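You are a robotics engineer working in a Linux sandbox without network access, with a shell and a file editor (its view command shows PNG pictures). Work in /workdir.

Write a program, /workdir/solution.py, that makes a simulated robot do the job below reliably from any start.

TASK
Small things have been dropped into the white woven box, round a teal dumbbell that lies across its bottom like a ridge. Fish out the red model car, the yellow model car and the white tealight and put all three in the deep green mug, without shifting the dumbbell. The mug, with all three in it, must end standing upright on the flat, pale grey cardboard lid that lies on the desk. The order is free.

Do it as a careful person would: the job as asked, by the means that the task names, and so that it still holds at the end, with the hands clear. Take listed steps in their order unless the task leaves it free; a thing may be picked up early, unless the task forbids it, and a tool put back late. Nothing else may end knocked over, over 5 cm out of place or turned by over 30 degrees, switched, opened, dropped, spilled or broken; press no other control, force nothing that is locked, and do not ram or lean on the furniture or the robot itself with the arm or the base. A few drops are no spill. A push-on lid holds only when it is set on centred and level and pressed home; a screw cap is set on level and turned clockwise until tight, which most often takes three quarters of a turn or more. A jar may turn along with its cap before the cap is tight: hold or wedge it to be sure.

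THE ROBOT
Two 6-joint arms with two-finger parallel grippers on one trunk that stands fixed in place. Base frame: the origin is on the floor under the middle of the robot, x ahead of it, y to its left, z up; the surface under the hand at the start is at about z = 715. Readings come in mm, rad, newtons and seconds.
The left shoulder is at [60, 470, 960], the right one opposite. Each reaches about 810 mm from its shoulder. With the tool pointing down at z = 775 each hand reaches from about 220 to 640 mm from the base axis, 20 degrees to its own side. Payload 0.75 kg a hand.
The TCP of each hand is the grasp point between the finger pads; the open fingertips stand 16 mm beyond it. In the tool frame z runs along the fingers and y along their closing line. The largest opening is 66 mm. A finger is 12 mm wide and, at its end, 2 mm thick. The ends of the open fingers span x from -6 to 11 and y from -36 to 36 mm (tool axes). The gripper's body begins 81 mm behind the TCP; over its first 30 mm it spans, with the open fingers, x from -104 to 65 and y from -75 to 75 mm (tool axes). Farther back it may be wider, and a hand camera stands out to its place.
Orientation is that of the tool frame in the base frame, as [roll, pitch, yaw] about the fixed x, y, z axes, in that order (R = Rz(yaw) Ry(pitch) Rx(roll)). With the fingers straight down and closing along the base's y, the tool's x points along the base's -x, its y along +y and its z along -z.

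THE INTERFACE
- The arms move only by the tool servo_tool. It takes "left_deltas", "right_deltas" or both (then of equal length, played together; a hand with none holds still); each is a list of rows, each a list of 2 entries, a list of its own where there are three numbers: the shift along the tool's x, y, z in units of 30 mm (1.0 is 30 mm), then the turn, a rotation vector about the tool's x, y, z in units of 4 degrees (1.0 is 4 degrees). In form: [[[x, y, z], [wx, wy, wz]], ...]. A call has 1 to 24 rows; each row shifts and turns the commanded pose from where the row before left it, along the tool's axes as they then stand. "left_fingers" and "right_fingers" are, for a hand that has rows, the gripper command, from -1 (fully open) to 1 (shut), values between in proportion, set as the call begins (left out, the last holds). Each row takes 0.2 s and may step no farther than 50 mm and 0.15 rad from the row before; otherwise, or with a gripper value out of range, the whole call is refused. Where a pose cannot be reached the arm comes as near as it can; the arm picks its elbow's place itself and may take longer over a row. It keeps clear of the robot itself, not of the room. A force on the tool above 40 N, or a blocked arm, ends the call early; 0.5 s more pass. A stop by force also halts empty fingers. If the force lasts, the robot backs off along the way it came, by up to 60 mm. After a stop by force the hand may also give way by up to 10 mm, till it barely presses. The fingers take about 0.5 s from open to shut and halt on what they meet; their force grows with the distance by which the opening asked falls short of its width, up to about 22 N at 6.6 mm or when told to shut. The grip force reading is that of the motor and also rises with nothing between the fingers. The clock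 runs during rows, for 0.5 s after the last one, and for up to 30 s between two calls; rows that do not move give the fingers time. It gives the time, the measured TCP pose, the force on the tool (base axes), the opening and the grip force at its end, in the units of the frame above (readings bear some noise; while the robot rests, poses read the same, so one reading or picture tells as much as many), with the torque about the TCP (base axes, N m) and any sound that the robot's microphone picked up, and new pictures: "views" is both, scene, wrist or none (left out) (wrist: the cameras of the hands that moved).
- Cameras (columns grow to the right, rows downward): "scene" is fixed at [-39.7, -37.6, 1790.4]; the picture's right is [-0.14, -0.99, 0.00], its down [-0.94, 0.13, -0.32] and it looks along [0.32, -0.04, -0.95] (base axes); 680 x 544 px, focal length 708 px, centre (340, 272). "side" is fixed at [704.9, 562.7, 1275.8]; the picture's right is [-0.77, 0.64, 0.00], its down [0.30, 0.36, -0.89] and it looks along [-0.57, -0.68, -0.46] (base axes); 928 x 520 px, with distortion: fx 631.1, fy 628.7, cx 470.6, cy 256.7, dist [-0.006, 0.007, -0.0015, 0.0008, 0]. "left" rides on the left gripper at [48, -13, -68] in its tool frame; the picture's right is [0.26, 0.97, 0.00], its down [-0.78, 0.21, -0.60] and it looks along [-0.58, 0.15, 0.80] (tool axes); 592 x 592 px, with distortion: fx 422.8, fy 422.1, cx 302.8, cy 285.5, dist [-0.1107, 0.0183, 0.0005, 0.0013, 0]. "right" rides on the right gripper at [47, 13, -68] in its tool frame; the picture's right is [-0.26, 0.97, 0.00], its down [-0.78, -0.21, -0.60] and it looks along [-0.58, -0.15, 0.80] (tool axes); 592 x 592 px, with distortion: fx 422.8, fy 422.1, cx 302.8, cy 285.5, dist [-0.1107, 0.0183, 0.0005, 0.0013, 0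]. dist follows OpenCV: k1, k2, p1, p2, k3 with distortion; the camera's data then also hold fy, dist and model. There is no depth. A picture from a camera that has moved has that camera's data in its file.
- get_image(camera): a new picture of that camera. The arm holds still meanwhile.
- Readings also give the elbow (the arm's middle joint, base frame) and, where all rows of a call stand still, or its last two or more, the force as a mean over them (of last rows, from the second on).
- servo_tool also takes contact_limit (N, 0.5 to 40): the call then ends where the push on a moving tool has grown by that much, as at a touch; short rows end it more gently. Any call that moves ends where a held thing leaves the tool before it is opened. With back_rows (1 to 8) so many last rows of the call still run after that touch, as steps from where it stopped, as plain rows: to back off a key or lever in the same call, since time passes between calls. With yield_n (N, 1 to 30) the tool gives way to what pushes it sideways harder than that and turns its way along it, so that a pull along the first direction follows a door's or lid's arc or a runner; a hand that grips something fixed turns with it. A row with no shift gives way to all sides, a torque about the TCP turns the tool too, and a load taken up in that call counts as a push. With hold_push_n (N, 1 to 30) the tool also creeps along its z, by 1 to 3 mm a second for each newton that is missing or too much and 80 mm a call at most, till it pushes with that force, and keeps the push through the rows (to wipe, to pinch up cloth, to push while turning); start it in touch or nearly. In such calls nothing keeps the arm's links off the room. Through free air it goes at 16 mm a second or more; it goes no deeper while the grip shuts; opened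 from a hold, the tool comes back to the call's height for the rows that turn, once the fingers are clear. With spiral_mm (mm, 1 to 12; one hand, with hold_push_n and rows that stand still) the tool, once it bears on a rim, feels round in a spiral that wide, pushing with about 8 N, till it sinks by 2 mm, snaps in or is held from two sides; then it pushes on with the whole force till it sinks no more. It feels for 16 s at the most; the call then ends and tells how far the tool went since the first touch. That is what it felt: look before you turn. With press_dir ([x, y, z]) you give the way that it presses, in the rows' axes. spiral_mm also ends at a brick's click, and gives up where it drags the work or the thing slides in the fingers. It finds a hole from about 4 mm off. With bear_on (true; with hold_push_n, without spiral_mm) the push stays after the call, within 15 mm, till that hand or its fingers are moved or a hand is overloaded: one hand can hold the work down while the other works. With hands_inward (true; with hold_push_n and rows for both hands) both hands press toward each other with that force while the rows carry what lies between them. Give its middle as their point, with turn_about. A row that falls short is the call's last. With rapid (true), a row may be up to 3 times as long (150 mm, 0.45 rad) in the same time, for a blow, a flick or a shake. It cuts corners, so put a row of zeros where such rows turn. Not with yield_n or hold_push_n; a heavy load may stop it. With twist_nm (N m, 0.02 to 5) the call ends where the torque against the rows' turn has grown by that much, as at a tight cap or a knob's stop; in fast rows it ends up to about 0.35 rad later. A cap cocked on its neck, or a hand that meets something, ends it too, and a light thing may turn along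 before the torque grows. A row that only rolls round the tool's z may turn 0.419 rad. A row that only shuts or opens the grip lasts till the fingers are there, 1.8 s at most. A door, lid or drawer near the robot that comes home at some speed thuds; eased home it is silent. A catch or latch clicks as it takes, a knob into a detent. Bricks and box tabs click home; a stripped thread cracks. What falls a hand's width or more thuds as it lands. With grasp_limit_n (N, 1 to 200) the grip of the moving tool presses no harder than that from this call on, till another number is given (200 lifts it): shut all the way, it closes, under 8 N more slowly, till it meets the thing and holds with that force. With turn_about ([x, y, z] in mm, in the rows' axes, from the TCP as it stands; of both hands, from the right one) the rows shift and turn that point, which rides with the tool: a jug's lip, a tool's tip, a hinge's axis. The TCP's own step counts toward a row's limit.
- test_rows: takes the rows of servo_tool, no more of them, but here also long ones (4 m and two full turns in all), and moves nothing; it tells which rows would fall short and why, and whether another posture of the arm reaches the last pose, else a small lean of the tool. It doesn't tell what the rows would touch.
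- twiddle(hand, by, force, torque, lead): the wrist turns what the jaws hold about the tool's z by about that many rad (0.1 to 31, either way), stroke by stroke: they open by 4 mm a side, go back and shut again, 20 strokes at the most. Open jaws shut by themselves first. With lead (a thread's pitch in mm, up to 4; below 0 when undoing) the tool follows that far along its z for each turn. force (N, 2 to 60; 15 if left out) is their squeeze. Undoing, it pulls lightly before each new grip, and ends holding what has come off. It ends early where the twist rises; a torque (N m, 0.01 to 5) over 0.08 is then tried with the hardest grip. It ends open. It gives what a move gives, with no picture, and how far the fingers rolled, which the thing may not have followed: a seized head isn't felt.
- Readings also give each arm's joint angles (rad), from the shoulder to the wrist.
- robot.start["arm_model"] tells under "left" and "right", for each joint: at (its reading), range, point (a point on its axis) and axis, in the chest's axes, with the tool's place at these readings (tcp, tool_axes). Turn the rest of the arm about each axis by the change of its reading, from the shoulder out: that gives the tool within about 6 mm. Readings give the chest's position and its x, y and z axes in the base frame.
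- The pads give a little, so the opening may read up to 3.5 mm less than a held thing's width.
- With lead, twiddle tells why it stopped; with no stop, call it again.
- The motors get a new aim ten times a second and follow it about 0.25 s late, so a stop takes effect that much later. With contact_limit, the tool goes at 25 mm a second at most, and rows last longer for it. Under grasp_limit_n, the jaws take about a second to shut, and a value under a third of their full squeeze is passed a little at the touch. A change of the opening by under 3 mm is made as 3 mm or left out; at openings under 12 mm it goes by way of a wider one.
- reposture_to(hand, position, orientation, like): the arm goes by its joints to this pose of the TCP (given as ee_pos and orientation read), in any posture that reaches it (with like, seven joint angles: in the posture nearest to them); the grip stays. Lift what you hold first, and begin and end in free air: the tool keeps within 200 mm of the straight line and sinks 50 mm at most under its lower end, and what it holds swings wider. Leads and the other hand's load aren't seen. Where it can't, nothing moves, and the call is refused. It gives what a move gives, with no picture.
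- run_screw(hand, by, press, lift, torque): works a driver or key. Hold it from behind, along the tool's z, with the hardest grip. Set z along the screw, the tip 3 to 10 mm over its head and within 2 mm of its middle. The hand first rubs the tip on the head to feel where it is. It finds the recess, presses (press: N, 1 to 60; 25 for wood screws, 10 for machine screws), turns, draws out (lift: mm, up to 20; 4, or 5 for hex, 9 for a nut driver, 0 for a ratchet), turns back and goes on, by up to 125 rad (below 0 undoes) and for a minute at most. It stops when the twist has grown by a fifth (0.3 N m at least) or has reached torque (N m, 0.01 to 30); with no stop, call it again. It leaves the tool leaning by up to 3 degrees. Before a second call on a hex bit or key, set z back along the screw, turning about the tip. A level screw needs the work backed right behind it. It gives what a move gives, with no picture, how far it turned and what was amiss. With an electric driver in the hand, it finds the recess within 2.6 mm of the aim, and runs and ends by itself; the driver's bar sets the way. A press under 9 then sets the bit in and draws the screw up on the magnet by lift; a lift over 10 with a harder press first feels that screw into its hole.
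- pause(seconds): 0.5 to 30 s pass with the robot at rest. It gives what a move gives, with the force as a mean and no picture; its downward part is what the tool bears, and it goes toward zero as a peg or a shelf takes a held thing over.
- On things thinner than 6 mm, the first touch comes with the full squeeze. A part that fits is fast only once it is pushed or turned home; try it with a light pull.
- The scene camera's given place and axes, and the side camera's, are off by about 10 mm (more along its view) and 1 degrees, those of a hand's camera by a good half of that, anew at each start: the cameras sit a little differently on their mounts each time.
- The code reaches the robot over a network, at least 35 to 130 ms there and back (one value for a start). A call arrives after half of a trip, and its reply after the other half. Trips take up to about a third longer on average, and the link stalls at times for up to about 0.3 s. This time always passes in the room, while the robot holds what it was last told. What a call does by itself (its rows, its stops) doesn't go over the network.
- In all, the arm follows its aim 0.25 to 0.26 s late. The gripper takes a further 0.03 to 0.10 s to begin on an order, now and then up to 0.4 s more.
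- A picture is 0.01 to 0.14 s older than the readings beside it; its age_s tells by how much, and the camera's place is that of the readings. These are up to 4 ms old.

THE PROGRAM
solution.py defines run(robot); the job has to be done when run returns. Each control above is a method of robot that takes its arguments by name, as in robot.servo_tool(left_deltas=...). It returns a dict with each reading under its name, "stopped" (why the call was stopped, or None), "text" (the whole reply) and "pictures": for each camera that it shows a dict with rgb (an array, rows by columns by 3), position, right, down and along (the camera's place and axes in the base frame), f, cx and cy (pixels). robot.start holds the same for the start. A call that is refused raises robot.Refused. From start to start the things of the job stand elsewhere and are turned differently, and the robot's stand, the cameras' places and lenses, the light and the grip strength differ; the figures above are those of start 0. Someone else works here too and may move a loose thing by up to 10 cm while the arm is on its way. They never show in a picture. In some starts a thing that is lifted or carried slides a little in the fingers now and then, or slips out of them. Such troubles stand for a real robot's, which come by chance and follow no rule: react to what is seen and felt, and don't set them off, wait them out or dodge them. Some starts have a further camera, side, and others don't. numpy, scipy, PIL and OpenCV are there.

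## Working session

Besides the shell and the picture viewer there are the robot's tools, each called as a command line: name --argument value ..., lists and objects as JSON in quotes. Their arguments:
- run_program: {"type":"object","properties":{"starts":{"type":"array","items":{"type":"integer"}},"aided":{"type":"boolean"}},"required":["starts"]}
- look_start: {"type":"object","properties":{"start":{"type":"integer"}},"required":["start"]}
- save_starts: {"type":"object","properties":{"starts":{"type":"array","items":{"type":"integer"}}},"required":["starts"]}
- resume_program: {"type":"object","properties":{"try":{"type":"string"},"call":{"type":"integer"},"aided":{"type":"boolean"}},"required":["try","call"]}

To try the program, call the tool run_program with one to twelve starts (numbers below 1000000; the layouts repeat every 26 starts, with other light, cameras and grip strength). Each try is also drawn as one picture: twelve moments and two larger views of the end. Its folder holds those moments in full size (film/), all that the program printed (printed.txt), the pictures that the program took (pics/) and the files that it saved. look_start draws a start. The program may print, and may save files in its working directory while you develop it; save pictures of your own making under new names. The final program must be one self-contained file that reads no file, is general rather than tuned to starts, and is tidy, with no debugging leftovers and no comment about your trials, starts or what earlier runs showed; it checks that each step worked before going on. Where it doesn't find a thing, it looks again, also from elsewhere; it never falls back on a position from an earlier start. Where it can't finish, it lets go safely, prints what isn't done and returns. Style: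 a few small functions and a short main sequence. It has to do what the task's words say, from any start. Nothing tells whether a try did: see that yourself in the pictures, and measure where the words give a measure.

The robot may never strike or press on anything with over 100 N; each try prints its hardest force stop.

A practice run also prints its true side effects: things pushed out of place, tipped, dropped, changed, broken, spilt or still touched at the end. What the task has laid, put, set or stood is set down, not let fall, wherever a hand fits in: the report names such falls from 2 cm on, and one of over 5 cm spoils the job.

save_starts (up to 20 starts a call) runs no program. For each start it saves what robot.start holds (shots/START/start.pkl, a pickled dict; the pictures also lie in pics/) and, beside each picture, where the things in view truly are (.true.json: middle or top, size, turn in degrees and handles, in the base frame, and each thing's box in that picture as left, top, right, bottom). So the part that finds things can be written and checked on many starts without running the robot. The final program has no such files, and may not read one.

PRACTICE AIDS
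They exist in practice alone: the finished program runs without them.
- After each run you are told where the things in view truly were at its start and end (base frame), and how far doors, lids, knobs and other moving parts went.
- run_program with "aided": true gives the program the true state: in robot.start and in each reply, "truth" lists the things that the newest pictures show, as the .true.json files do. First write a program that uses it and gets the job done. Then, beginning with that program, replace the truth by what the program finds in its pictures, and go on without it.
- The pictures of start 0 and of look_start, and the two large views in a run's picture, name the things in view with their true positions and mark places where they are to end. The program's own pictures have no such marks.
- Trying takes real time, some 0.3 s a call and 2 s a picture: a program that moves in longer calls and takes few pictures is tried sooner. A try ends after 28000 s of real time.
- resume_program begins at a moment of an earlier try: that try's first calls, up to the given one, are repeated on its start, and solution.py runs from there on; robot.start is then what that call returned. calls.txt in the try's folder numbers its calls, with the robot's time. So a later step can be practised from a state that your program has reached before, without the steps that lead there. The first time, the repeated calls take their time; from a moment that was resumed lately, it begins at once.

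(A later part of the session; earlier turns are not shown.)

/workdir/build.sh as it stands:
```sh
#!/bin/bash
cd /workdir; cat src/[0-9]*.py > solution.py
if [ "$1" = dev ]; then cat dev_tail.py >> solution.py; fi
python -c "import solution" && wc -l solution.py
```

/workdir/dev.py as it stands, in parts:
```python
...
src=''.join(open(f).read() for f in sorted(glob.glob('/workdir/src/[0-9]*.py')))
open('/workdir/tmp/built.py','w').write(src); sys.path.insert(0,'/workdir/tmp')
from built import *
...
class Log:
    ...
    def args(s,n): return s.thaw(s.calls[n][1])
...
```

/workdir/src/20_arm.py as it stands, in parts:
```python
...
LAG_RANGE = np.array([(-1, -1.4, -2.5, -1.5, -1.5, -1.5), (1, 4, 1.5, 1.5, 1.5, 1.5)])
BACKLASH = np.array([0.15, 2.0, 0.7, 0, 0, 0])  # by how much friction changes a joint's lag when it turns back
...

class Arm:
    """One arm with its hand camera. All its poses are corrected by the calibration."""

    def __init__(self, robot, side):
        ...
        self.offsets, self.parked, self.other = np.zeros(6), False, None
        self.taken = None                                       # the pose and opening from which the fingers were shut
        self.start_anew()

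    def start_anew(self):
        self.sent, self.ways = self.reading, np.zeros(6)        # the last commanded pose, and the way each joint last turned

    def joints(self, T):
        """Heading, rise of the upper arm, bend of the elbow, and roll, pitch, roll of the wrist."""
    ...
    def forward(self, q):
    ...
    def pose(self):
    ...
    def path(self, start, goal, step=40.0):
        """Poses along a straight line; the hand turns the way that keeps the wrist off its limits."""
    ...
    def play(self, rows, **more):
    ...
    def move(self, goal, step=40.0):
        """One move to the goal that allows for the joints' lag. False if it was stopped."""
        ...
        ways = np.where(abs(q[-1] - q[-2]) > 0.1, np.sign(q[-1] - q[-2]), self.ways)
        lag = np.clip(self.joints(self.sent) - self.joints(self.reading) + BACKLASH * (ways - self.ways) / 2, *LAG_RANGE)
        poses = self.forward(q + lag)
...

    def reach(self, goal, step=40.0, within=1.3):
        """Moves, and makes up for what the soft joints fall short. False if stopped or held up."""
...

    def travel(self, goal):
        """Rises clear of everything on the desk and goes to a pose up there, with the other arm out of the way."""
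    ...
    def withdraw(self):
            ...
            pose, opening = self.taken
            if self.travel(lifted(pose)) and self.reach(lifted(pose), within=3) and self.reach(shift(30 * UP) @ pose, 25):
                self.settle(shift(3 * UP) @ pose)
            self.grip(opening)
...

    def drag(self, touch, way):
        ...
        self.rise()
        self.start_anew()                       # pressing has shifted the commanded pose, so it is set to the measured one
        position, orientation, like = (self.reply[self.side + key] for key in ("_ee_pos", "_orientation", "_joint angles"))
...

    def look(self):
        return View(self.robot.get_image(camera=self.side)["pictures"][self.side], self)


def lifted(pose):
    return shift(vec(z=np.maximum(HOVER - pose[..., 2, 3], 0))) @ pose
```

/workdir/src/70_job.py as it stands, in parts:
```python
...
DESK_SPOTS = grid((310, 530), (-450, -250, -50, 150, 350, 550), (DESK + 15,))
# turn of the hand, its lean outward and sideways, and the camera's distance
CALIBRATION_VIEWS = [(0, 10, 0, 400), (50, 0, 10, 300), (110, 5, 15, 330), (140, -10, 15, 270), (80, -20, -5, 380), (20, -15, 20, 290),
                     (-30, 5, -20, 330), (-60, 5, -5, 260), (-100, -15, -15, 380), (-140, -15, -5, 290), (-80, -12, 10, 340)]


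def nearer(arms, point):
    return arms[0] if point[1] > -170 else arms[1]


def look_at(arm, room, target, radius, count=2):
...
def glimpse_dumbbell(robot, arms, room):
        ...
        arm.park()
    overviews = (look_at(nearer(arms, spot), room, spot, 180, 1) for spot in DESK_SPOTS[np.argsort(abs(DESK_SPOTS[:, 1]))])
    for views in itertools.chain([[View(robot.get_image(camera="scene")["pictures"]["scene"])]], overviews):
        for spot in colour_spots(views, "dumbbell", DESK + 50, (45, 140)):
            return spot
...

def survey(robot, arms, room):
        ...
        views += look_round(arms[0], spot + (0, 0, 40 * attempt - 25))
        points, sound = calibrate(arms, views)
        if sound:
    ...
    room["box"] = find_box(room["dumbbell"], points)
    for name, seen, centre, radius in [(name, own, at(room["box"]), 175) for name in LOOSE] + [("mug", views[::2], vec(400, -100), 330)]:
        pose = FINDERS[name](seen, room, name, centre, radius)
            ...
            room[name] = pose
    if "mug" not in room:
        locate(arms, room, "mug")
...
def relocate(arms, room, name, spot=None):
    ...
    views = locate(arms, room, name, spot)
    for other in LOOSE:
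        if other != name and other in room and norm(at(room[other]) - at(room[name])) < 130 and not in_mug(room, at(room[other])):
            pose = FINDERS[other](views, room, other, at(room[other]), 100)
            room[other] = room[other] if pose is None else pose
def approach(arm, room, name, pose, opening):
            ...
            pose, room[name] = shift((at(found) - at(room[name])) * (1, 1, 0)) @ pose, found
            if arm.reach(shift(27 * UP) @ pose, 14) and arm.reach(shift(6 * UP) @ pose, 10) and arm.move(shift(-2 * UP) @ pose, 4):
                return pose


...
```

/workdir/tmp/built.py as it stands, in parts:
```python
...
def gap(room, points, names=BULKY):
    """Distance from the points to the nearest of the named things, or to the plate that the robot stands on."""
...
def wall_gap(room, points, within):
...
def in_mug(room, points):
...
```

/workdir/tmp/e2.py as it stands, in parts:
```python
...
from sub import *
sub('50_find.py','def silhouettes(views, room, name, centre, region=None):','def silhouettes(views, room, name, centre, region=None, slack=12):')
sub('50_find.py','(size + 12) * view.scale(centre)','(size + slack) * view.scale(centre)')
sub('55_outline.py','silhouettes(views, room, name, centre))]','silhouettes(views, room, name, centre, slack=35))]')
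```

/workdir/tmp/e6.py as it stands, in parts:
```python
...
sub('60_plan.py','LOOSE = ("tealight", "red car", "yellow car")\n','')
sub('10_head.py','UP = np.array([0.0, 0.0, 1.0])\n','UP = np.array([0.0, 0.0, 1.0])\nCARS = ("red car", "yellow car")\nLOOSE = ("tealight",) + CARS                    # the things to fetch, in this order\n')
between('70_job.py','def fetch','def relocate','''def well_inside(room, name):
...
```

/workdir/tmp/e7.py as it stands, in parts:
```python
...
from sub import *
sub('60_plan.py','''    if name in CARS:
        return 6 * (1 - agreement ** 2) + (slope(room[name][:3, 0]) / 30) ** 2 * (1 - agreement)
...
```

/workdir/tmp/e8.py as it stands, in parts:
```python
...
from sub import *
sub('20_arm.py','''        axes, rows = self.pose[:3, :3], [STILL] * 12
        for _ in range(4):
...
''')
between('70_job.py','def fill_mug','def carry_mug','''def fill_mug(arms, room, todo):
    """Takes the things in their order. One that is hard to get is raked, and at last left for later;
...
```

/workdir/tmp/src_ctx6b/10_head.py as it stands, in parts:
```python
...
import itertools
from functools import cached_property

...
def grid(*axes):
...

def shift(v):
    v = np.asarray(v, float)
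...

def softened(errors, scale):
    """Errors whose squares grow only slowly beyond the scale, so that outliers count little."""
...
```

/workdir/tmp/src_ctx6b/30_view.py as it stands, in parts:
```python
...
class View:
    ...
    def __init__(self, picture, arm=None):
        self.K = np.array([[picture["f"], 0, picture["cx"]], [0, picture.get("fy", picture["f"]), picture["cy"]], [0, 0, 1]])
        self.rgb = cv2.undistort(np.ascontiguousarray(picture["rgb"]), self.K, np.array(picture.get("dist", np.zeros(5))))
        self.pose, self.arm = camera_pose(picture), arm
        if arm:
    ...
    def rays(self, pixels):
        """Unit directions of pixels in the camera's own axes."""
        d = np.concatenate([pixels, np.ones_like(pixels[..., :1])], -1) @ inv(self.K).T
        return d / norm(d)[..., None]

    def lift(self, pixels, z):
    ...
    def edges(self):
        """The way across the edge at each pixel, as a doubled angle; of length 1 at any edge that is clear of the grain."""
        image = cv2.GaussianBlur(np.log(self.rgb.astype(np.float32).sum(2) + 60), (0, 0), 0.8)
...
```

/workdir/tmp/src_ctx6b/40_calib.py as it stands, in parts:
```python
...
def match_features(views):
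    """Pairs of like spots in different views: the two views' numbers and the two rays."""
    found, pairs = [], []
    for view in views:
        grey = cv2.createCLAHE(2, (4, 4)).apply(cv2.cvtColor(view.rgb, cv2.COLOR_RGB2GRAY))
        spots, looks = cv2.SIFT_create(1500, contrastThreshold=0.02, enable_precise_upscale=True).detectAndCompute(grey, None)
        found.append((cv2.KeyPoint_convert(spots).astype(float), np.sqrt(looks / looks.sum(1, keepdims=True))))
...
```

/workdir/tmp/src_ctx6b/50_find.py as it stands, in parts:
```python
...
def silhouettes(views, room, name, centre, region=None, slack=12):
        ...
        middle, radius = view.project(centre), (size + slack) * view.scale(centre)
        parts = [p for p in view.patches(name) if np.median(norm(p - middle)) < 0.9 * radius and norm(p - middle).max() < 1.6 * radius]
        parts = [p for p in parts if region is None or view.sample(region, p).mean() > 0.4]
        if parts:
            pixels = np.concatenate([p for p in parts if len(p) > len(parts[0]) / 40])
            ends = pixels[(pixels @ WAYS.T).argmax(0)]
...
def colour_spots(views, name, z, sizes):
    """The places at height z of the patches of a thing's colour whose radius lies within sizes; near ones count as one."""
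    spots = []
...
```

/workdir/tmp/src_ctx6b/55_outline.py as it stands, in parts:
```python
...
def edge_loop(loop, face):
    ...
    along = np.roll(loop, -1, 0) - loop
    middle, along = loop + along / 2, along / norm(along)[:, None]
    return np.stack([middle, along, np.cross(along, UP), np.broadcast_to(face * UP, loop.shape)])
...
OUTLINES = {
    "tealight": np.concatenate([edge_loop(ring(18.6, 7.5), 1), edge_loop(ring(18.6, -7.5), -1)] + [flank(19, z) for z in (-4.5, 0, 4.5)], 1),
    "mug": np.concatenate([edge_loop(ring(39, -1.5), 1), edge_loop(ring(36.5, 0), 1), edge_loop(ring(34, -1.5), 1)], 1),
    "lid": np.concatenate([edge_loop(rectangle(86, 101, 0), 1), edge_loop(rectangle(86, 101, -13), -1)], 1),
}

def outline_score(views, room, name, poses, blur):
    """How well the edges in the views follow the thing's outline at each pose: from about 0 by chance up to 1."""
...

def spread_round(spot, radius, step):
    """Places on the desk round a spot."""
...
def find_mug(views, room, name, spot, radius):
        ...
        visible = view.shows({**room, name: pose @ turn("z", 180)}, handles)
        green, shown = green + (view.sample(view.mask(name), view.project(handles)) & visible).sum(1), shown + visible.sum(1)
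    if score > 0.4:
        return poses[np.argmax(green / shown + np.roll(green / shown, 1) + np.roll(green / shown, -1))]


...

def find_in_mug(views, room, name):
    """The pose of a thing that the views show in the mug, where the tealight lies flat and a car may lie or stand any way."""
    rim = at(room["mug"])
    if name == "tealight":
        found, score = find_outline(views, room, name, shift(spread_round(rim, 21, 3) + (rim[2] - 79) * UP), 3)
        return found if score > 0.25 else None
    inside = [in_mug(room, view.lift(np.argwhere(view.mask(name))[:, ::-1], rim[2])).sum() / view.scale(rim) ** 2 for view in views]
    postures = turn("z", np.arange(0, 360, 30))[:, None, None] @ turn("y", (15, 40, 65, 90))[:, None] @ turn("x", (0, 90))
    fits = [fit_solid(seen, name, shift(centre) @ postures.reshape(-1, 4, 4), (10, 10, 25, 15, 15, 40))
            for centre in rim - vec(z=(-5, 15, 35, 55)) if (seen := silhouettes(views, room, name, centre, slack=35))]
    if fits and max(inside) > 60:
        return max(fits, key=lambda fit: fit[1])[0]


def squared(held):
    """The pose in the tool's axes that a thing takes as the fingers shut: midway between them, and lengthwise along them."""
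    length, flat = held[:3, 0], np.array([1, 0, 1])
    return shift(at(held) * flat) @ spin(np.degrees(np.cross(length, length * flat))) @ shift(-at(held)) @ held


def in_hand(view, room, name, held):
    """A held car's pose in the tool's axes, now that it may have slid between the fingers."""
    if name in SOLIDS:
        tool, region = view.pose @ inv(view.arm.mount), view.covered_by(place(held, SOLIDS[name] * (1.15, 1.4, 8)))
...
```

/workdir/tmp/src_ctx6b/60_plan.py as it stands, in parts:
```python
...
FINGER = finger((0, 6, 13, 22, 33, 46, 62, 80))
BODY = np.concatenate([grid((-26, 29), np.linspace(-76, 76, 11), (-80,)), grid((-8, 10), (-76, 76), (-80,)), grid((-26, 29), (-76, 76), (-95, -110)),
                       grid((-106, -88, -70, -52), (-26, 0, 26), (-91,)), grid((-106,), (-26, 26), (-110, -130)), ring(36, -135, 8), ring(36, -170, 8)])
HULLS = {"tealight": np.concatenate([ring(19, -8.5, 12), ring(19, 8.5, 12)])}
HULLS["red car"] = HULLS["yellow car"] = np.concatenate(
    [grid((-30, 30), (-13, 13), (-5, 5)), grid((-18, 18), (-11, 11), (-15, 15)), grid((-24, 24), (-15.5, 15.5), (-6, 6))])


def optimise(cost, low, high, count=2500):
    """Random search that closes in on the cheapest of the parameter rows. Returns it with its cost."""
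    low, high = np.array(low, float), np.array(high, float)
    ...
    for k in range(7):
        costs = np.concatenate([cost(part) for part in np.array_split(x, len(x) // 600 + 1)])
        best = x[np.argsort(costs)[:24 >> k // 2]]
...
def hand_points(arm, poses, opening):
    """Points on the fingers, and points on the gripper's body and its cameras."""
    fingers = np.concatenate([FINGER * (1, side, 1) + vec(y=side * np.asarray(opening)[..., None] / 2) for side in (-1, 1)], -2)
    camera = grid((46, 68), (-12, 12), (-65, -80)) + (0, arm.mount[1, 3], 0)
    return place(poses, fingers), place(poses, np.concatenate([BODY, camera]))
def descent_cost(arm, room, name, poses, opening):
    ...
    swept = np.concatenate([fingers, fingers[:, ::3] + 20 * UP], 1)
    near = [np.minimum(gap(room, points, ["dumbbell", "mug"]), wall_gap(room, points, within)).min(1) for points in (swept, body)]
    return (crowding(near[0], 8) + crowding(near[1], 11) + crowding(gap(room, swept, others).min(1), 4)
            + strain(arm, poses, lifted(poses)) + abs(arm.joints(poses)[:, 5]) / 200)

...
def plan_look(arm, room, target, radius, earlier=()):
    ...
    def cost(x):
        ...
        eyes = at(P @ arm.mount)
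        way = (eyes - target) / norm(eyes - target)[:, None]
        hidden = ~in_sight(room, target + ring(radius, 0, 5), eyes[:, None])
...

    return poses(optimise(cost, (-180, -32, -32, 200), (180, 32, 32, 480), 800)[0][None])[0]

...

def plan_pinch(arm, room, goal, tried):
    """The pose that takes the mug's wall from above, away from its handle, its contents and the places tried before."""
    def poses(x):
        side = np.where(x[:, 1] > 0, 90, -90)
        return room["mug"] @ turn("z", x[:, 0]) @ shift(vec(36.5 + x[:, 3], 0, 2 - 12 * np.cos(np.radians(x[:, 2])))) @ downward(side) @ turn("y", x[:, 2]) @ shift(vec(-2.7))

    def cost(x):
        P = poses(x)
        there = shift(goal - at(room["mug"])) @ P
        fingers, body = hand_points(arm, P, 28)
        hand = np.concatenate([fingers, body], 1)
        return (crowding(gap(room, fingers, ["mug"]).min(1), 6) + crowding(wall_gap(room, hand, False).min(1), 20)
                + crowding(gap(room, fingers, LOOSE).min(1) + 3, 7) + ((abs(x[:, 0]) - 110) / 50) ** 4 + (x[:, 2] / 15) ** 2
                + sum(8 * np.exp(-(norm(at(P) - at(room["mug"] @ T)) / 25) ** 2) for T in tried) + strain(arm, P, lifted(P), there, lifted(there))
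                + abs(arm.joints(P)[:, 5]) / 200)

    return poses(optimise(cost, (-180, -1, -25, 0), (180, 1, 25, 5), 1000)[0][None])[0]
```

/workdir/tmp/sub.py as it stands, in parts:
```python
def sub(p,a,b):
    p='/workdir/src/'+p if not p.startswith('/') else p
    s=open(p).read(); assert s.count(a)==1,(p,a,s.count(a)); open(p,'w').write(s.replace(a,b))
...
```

```bash
cd /workdir && cat > tmp/e9.py <<'EOF'
import sys; sys.path.insert(0,'/workdir/tmp')
from sub import *
A='20_arm.py'
sub(A,'''        self.taken = None                                       # the pose and opening from which the fingers were shut
''','''        self.taken = None                       # the pose and opening from which the fingers were shut
''')
sub(A,'''        self.sent, self.ways = self.reading, np.zeros(6)        # the last commanded pose, and the way each joint last turned
''','''        self.sent = self.reading                # the last commanded pose
        self.ways = np.zeros(6)                 # the way that each joint last turned
''')
between(A,'''        lag = np.clip(''','''    def reach''','''        lag = self.joints(self.sent) - self.joints(self.reading) + BACKLASH * (ways - self.ways) / 2
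        poses = self.forward(q + np.clip(lag, *LAG_RANGE))
        poses[0] = self.sent
        self.sent, self.ways = poses[-1], ways
        return self.play([row for a, b in zip(poses, poses[1:]) for row in rows_between(a, b)])

''')
sub(A,'''class Arm:
''','''def rows_between(a, b):
    """The rows for servo_tool that lead from one pose to another."""
    way, twist = at(b) - at(a), Rotation.from_matrix(a[:3, :3].T @ b[:3, :3]).as_rotvec(degrees=True)
    parts = int(max(norm(twist) / 8, norm(way) / 48)) + 1
    axes = (a @ spin(np.outer(np.arange(parts) / parts, twist)))[:, :3, :3]
    return [[step.tolist(), (twist / 4 / parts).tolist()] for step in way @ axes / 30 / parts]


def lifted(pose):
    return shift(vec(z=np.maximum(HOVER - pose[..., 2, 3], 0))) @ pose


class Arm:
''')
s=open('/workdir/src/'+A).read(); i=s.rindex('\n\ndef lifted'); open('/workdir/src/'+A,'w').write(s[:i])
sub(A,'''            if self.travel(lifted(pose)) and self.reach(lifted(pose), within=3) and self.reach(shift(30 * UP) @ pose, 25):
''','''            over = lifted(pose)
            if self.travel(over) and self.reach(over, within=3) and self.reach(shift(30 * UP) @ pose, 25):
''')
between(A,'''        self.start_anew()                       # pressing''','''    def look(''','''        self.stay()

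    def stay(self):
        """Makes the measured pose the commanded one, which pressing has shifted by an unknown amount."""
        position, orientation, like = (self.reply[self.side + k] for k in ("_ee_pos", "_orientation", "_joint angles"))
        self.start_anew()
        self.reply = self.robot.reposture_to(hand=self.side, position=position, orientation=orientation, like=like)

''')
V='30_view.py'
between(V,'''        self.K = np.array''','''        self.pose, self.arm''','''        f, distortion = picture["f"], np.array(picture.get("dist", np.zeros(5)))
        self.K = np.array([[f, 0, picture["cx"]], [0, picture.get("fy", f), picture["cy"]], [0, 0, 1]])
        self.rgb = cv2.undistort(np.ascontiguousarray(picture["rgb"]), self.K, distortion)
''')
sub(V,'of length 1 at any edge that is clear of the grain."""','of length 1 where it stands out of the grain."""')
C='40_calib.py'
sub(C,'''    found, pairs = [], []
''','''    found, pairs = [], []
    sift = cv2.SIFT_create(1500, contrastThreshold=0.02, enable_precise_upscale=True)
''')
sub(C,'cv2.SIFT_create(1500, contrastThreshold=0.02, enable_precise_upscale=True).detectAndCompute','sift.detectAndCompute')
F='50_find.py'
between(F,'''        parts = [p for p in view.patches''','''        if parts:''','''        parts = [p for p in view.patches(name)
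                 if np.median(norm(p - middle)) < 0.9 * radius and norm(p - middle).max() < 1.6 * radius
                 and (region is None or view.sample(region, p).mean() > 0.4)]
''')
sub(F,'''"""The places at height z of the patches of a thing's colour whose radius lies within sizes; near ones count as one."""''','''"""The places at height z of the patches of a thing's colour with a radius within sizes; near ones count as one."""''')
O='55_outline.py'
sub(O,'''edge_loop(ring(18.6, -7.5), -1)] + [flank''','''edge_loop(ring(18.6, -7.5), -1)]
                               + [flank''')
between(O,'def outline_score','def spread_round','''def outline_fit(view, name, poses, blur):
    """For each pose and each edge of the thing: how much of it the view shows, and how well the picture follows it."""
    middle, along, side, face = OUTLINES[name]
    rounded, scale = (side * face).sum(1) > 0.5, view.scale(at(poses))
    field = cv2.GaussianBlur(view.edges, (0, 0), max(0.5, blur * np.median(scale)))
    pixels = view.project(place(poses, middle))
    du, dv = np.moveaxis(view.project(place(poses, middle + along)) - pixels, -1, 0)
    eye = np.einsum("nji,nj->ni", poses[:, :3, :3], at(view.pose) - at(poses))
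    first, second = (eye @ normal.T > (middle * normal).sum(1) for normal in (side, face))
    shown = np.where(rounded, first ^ second, first | second) & view.sample(view.clear, pixels)
    cos, sin = np.moveaxis(view.sample(field, pixels), -1, 0)
    fit = (cos * (dv * dv - du * du) - sin * 2 * du * dv) / (du * du + dv * dv + 1e-9)
    if name == "tealight":                      # its faces are blank and it has no colour
        inner, outer = (view.project(place(poses, middle * (part, part, 1))) for part in (0.55, 0.85))
        facing = eye @ (face.T * ~rounded) > 0.5 * norm(eye)[:, None]
        fit -= 0.7 * view.sample(norm(field), inner) * facing + view.sample(view.coloured, outer)
    return shown * np.hypot(du, dv) / scale[:, None], fit


def outline_score(views, room, name, poses, blur):
    """How well the edges in the views follow the thing's outline at each pose: from about 0 by chance up to 1."""
    total, count = np.zeros(len(poses)), np.zeros(len(poses))
    for view in views:
        k = np.flatnonzero((abs(view.project(at(poses)) / view.rgb.shape[1::-1] - 0.5) < 0.6).all(1))
        if name == "tealight":
            k = k[view.shows(room, at(poses[k]) + 9 * UP)]
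        if len(k):
            weight, fit = outline_fit(view, name, poses[k], blur)
            total[k] += (weight * fit).sum(1)
            count[k] += weight.sum(1)
    return total / (count + 8 * len(views))


def find_outline(views, room, name, poses, step, yaw_step=0.0, z_share=0.5):
    """Starts from poses that lie a step apart and closes in on the best. Returns it with its score."""
    for keep in (60, 20, 6, 3, 1, 1):
        score = in_parts(partial(outline_score, views, room, name, blur=0.4 * step), poses, 4000)
        best = poses[np.argsort(-score)[:keep], None]
        step, yaw_step = step * 0.55, yaw_step * 0.55
        moves = np.unique(grid(*[(-1, 0, 1)] * 4) * (step, step, step * z_share, yaw_step), axis=0)
        poses = (shift(at(best) + moves[:, :3]) @ turn("z", moves[:, 3]) @ shift(-at(best)) @ best).reshape(-1, 4, 4)
    return best[0, 0], score.max()


''')
sub('10_head.py','from functools import cached_property','from functools import cached_property, partial')
sub('10_head.py','def softened(','''def in_parts(function, rows, size):
    """Applies the function to a limited number of rows at a time, which saves memory."""
    return np.concatenate([function(part) for part in np.array_split(rows, len(rows) // size + 1)])


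def softened(''')
sub(O,'''        green, shown = green + (view.sample(view.mask(name), view.project(handles)) & visible).sum(1), shown + visible.sum(1)
    if score > 0.4:
        return poses[np.argmax(green / shown + np.roll(green / shown, 1) + np.roll(green / shown, -1))]
''','''        green = green + (view.sample(view.mask(name), view.project(handles)) & visible).sum(1)
        shown = shown + visible.sum(1)
    if score > 0.4:
        return poses[np.argmax(sum(np.roll(green / shown, k) for k in (-1, 0, 1)))]
''')
between(O,'def find_in_mug','def in_hand','''def find_in_mug(views, room, name):
    """The pose of a thing that the views show in the mug, where the tealight lies flat and a car may lie any way."""
    rim = at(room["mug"])
    if name == "tealight":
        found, score = find_outline(views, room, name, shift(spread_round(rim, 21, 3) + (rim[2] - 79) * UP), 3)
        return found if score > 0.25 else None
    area = max(in_mug(room, view.lift(np.argwhere(view.mask(name))[:, ::-1], rim[2])).sum() / view.scale(rim) ** 2
               for view in views)
    yaw, pitch, roll = grid(np.arange(0, 360, 30), (15, 40, 65, 90), (0, 90)).T
    postures = turn("z", yaw) @ turn("y", pitch) @ turn("x", roll)
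    fits = [fit_solid(seen, name, shift(centre) @ postures, (10, 10, 25, 15, 15, 40))
            for centre in rim - vec(z=(-5, 15, 35, 55)) if (seen := silhouettes(views, room, name, centre, slack=35))]
    if fits and area > 60:
        return max(fits, key=lambda fit: fit[1])[0]


def squared(held):
    """The pose in the tool's axes that a thing takes as the fingers shut: midway between them and lying along them."""
    length, flat = held[:3, 0], np.array([1, 0, 1])
    return shift(at(held) * flat) @ spin(np.degrees(np.cross(length, length * flat))) @ shift(-at(held)) @ held


''')
P='60_plan.py'
between(P,'BODY = np','def optimise','''BODY = np.concatenate([grid((-26, 29), np.linspace(-76, 76, 11), (-80,)), grid((-8, 10), (-76, 76), (-80,)),
                       grid((-26, 29), (-76, 76), (-95, -110)), grid((-106, -88, -70, -52), (-26, 0, 26), (-91,)),
                       grid((-106,), (-26, 26), (-110, -130)), ring(36, -135, 8), ring(36, -170, 8)])
CAR_HULL = np.concatenate([grid((-30, 30), (-13, 13), (-5, 5)), grid((-18, 18), (-11, 11), (-15, 15)),
                           grid((-24, 24), (-15.5, 15.5), (-6, 6))])
HULLS = {"tealight": np.concatenate([ring(19, -8.5, 12), ring(19, 8.5, 12)]), **dict.fromkeys(CARS, CAR_HULL)}


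''')
sub(P,'np.concatenate([cost(part) for part in np.array_split(x, len(x) // 600 + 1)])','in_parts(cost, x, 600)')
sub(P,'''    fingers = np.concatenate([FINGER * (1, side, 1) + vec(y=side * np.asarray(opening)[..., None] / 2) for side in (-1, 1)], -2)
''','''    one = FINGER + vec(y=np.asarray(opening)[..., None] / 2)
    fingers = np.concatenate([one * (1, -1, 1), one], -2)
''')
sub(P,'''    near = [np.minimum(gap(room, points, ["dumbbell", "mug"]), wall_gap(room, points, within)).min(1) for points in (swept, body)]
''','''    near = [np.minimum(gap(room, points, ["dumbbell", "mug"]), wall_gap(room, points, within)).min(1)
            for points in (swept, body)]
''')
between(P,'''        way = (eyes - target)''','''    return poses(optimise(cost, (-180, -32''','''        way = unit(eyes - target)
        hidden = ~in_sight(room, target + ring(radius, 0, 5), eyes[:, None])
        alike = sum(np.exp(-(norm(way - unit(at(view.pose) - target)) / 0.3) ** 2) for view in earlier)
        return (strain(arm, P) + 4 * hidden.mean(1) + 4 * alike + ((90 - slope(way)) / 30) ** 2 + detour(arm, P) / 150
                + ((norm(eyes - target) - 220 - radius) / 120) ** 2 + 2 * (norm(x[:, 1:3]) / 32) ** 8)

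''')
sub('10_head.py','def shift(v):','''def unit(v):
    return v / norm(v)[..., None]


def shift(v):''')
sub(V,'''        d = np.concatenate([pixels, np.ones_like(pixels[..., :1])], -1) @ inv(self.K).T
        return d / norm(d)[..., None]
''','''        return unit(vec(pixels[..., 0], pixels[..., 1], 1) @ inv(self.K).T)
''')
sub(O,'middle, along = loop + along / 2, along / norm(along)[:, None]','middle, along = loop + along / 2, unit(along)')
between(P,'def plan_pinch',None,'''def plan_pinch(arm, room, goal, tried):
    """The pose that takes the mug's wall from above, away from its handle, its contents and the places tried before.
    Sought are the place round the rim, the way the hand faces, its lean along the wall, and its offset outward."""
    def poses(x):
        wall = shift(vec(36.5 + x[:, 3], 0, 2 - 12 * np.cos(np.radians(x[:, 2]))))
        hand = downward(np.where(x[:, 1] > 0, 90, -90)) @ turn("y", x[:, 2]) @ shift(vec(-FINGERTIP[0]))
        return room["mug"] @ turn("z", x[:, 0]) @ wall @ hand

    def cost(x):
        P = poses(x)
        there = shift(goal - at(room["mug"])) @ P
        fingers, body = hand_points(arm, P, 28)
        again = sum(np.exp(-(norm(at(P) - at(room["mug"] @ T)) / 25) ** 2) for T in tried)
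        return (crowding(gap(room, fingers, ["mug"]).min(1), 6) + crowding(gap(room, fingers, LOOSE).min(1) + 3, 7)
                + crowding(wall_gap(room, np.concatenate([fingers, body], 1), False).min(1), 20)
                + ((abs(x[:, 0]) - 110) / 50) ** 4 + (x[:, 2] / 15) ** 2 + 8 * again
                + strain(arm, P, lifted(P), there, lifted(there)) + abs(arm.joints(P)[:, 5]) / 200)

    return poses(optimise(cost, (-180, -1, -25, 0), (180, 1, 25, 5), 1000)[0][None])[0]
''')
J='70_job.py'
between(J,'CALIBRATION_VIEWS = ','def nearer','''CALIBRATION_VIEWS = [(0, 10, 0, 400), (50, 0, 10, 300), (110, 5, 15, 330), (140, -10, 15, 270), (80, -20, -5, 380),
                     (20, -15, 20, 290), (-30, 5, -20, 330), (-60, 5, -5, 260), (-100, -15, -15, 380),
                     (-140, -15, -5, 290), (-80, -12, 10, 340)]


''')
sub(J,'''    overviews = (look_at(nearer(arms, spot), room, spot, 180, 1) for spot in DESK_SPOTS[np.argsort(abs(DESK_SPOTS[:, 1]))])
    for views in itertools.chain([[View(robot.get_image(camera="scene")["pictures"]["scene"])]], overviews):
''','''    scene = View(robot.get_image(camera="scene")["pictures"]["scene"])
    spots = sorted(DESK_SPOTS, key=lambda spot: abs(spot[1]))
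    for views in itertools.chain([[scene]], (look_at(nearer(arms, spot), room, spot, 180, 1) for spot in spots)):
''')
between(J,'''    for name, seen, centre, radius in''','''    if "mug" not in room''','''    found = {name: FINDERS[name](own, room, name, at(room["box"]), 175) for name in LOOSE}
    found["mug"] = find_mug(views[::2], room, "mug", vec(400, -100), 330)
    room.update({name: pose for name, pose in found.items() if pose is not None})
''')
sub(J,'''    for other in LOOSE:
        if other != name and other in room and norm(at(room[other]) - at(room[name])) < 130 and not in_mug(room, at(room[other])):
''','''    for other in [other for other in LOOSE if other != name and other in room]:
        if norm(at(room[other]) - at(room[name])) < 130 and not in_mug(room, at(room[other])):
''')
sub(J,'''            if arm.reach(shift(27 * UP) @ pose, 14) and arm.reach(shift(6 * UP) @ pose, 10) and arm.move(shift(-2 * UP) @ pose, 4):
                return pose
''','''            if arm.reach(shift(27 * UP) @ pose, 14) and arm.reach(shift(6 * UP) @ pose, 10):
                return pose if arm.move(shift(-2 * UP) @ pose, 4) else None
''')
EOF
cp -r src tmp/src_ctx6c; python tmp/e9.py && ./build.sh && awk 'length>120 {print FILENAME":"FNR": "$0}' src/*.py | sed 's/^src\///' | cut -c1-220; tail -5 src/20_arm.py
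cat > tmp/equiv.py <<'EOF'
import sys,os,glob,importlib.util; sys.path.insert(0,'/workdir')
from dev import *
open('/workdir/tmp/oldb.py','w').write(''.join(open(f).read() for f in sorted(glob.glob('/workdir/tmp/src_ctx6c/[0-9]*.py'))))
import oldb
def flat(r):
    if r is None: return np.zeros(1)
    return np.concatenate([np.ravel(x) for x in r]) if isinstance(r,tuple) else np.ravel(r)
L=Log(20,149); worst={}
for n,(f,a) in enumerate(L.calls):
    if f in('calibrate',): continue
    built.RANDOM=np.random.default_rng(1); oldb.RANDOM=np.random.default_rng(1)
    try: r1=getattr(built,f)(*L.args(n)); r0=getattr(oldb,f)(*L.args(n))
    except Exception as e: print(f,n,repr(e)); continue
    worst[f]=max(worst.get(f,0),abs(flat(r1)-flat(r0)).max())
print({k:float('%.2g'%v) for k,v in worst.items()})
a=downward(20,5,3); b=shift(vec(70,20,-30))@downward(50,-10,8); rows=rows_between(a,b); T=a
for s,w in rows: T=T@shift(np.array(s)*30)@spin(np.array(w)*4)
print(len(rows),abs(T-b).max())
arm=L.arms['left']; room=L.args(57)[1]
built.RANDOM=np.random.default_rng(1); oldb.RANDOM=np.random.default_rng(1)
print(abs(plan_look(arm,room,vec(380,100,740),50,L.V[30:32])-oldb.plan_look(arm,room,vec(380,100,740),50,L.V[30:32])).max())
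EOF
python tmp/equiv.py
```

```text
1362 solution.py
        self.start_anew()
        self.reply = self.robot.reposture_to(hand=self.side, position=position, orientation=orientation, like=like)

    def look(self):
        return View(self.robot.get_image(camera=self.side)["pictures"][self.side], self)
{'find_box': 0.0, 'find_tealight': 0.0, 'find_car': 0.0, 'find_mug': 0.0, 'plan_grasp': 0.0, 'recheck': 0.0, 'plan_rake': 0.0, 'in_hand': 0.0, 'plan_release': 0.0, 'find_in_mug': 0.0, 'find_lid': 0.0, 'plan_pinch': 5.6e-17}
5 1.4210854715202004e-14
0.0
```

```bash
cd /workdir && ./build.sh && wc -l solution.py && python -c "import ast;ast.parse(open('solution.py').read())" && (python -m pyflakes solution.py 2>/dev/null || echo nopyflakes) && grep -n "truth\|pickle\|open(" solution.py; ls
```

```text
1362 solution.py
1362 solution.py
nopyflakes
ba.py
build.sh
dev.py
dev_collect.py
dev_tail.py
geo.py
lib0.py
mont.py
pics
rep.py
runs
shots
solution.py
src
start0
tmp
tr.sh
truth.py
```

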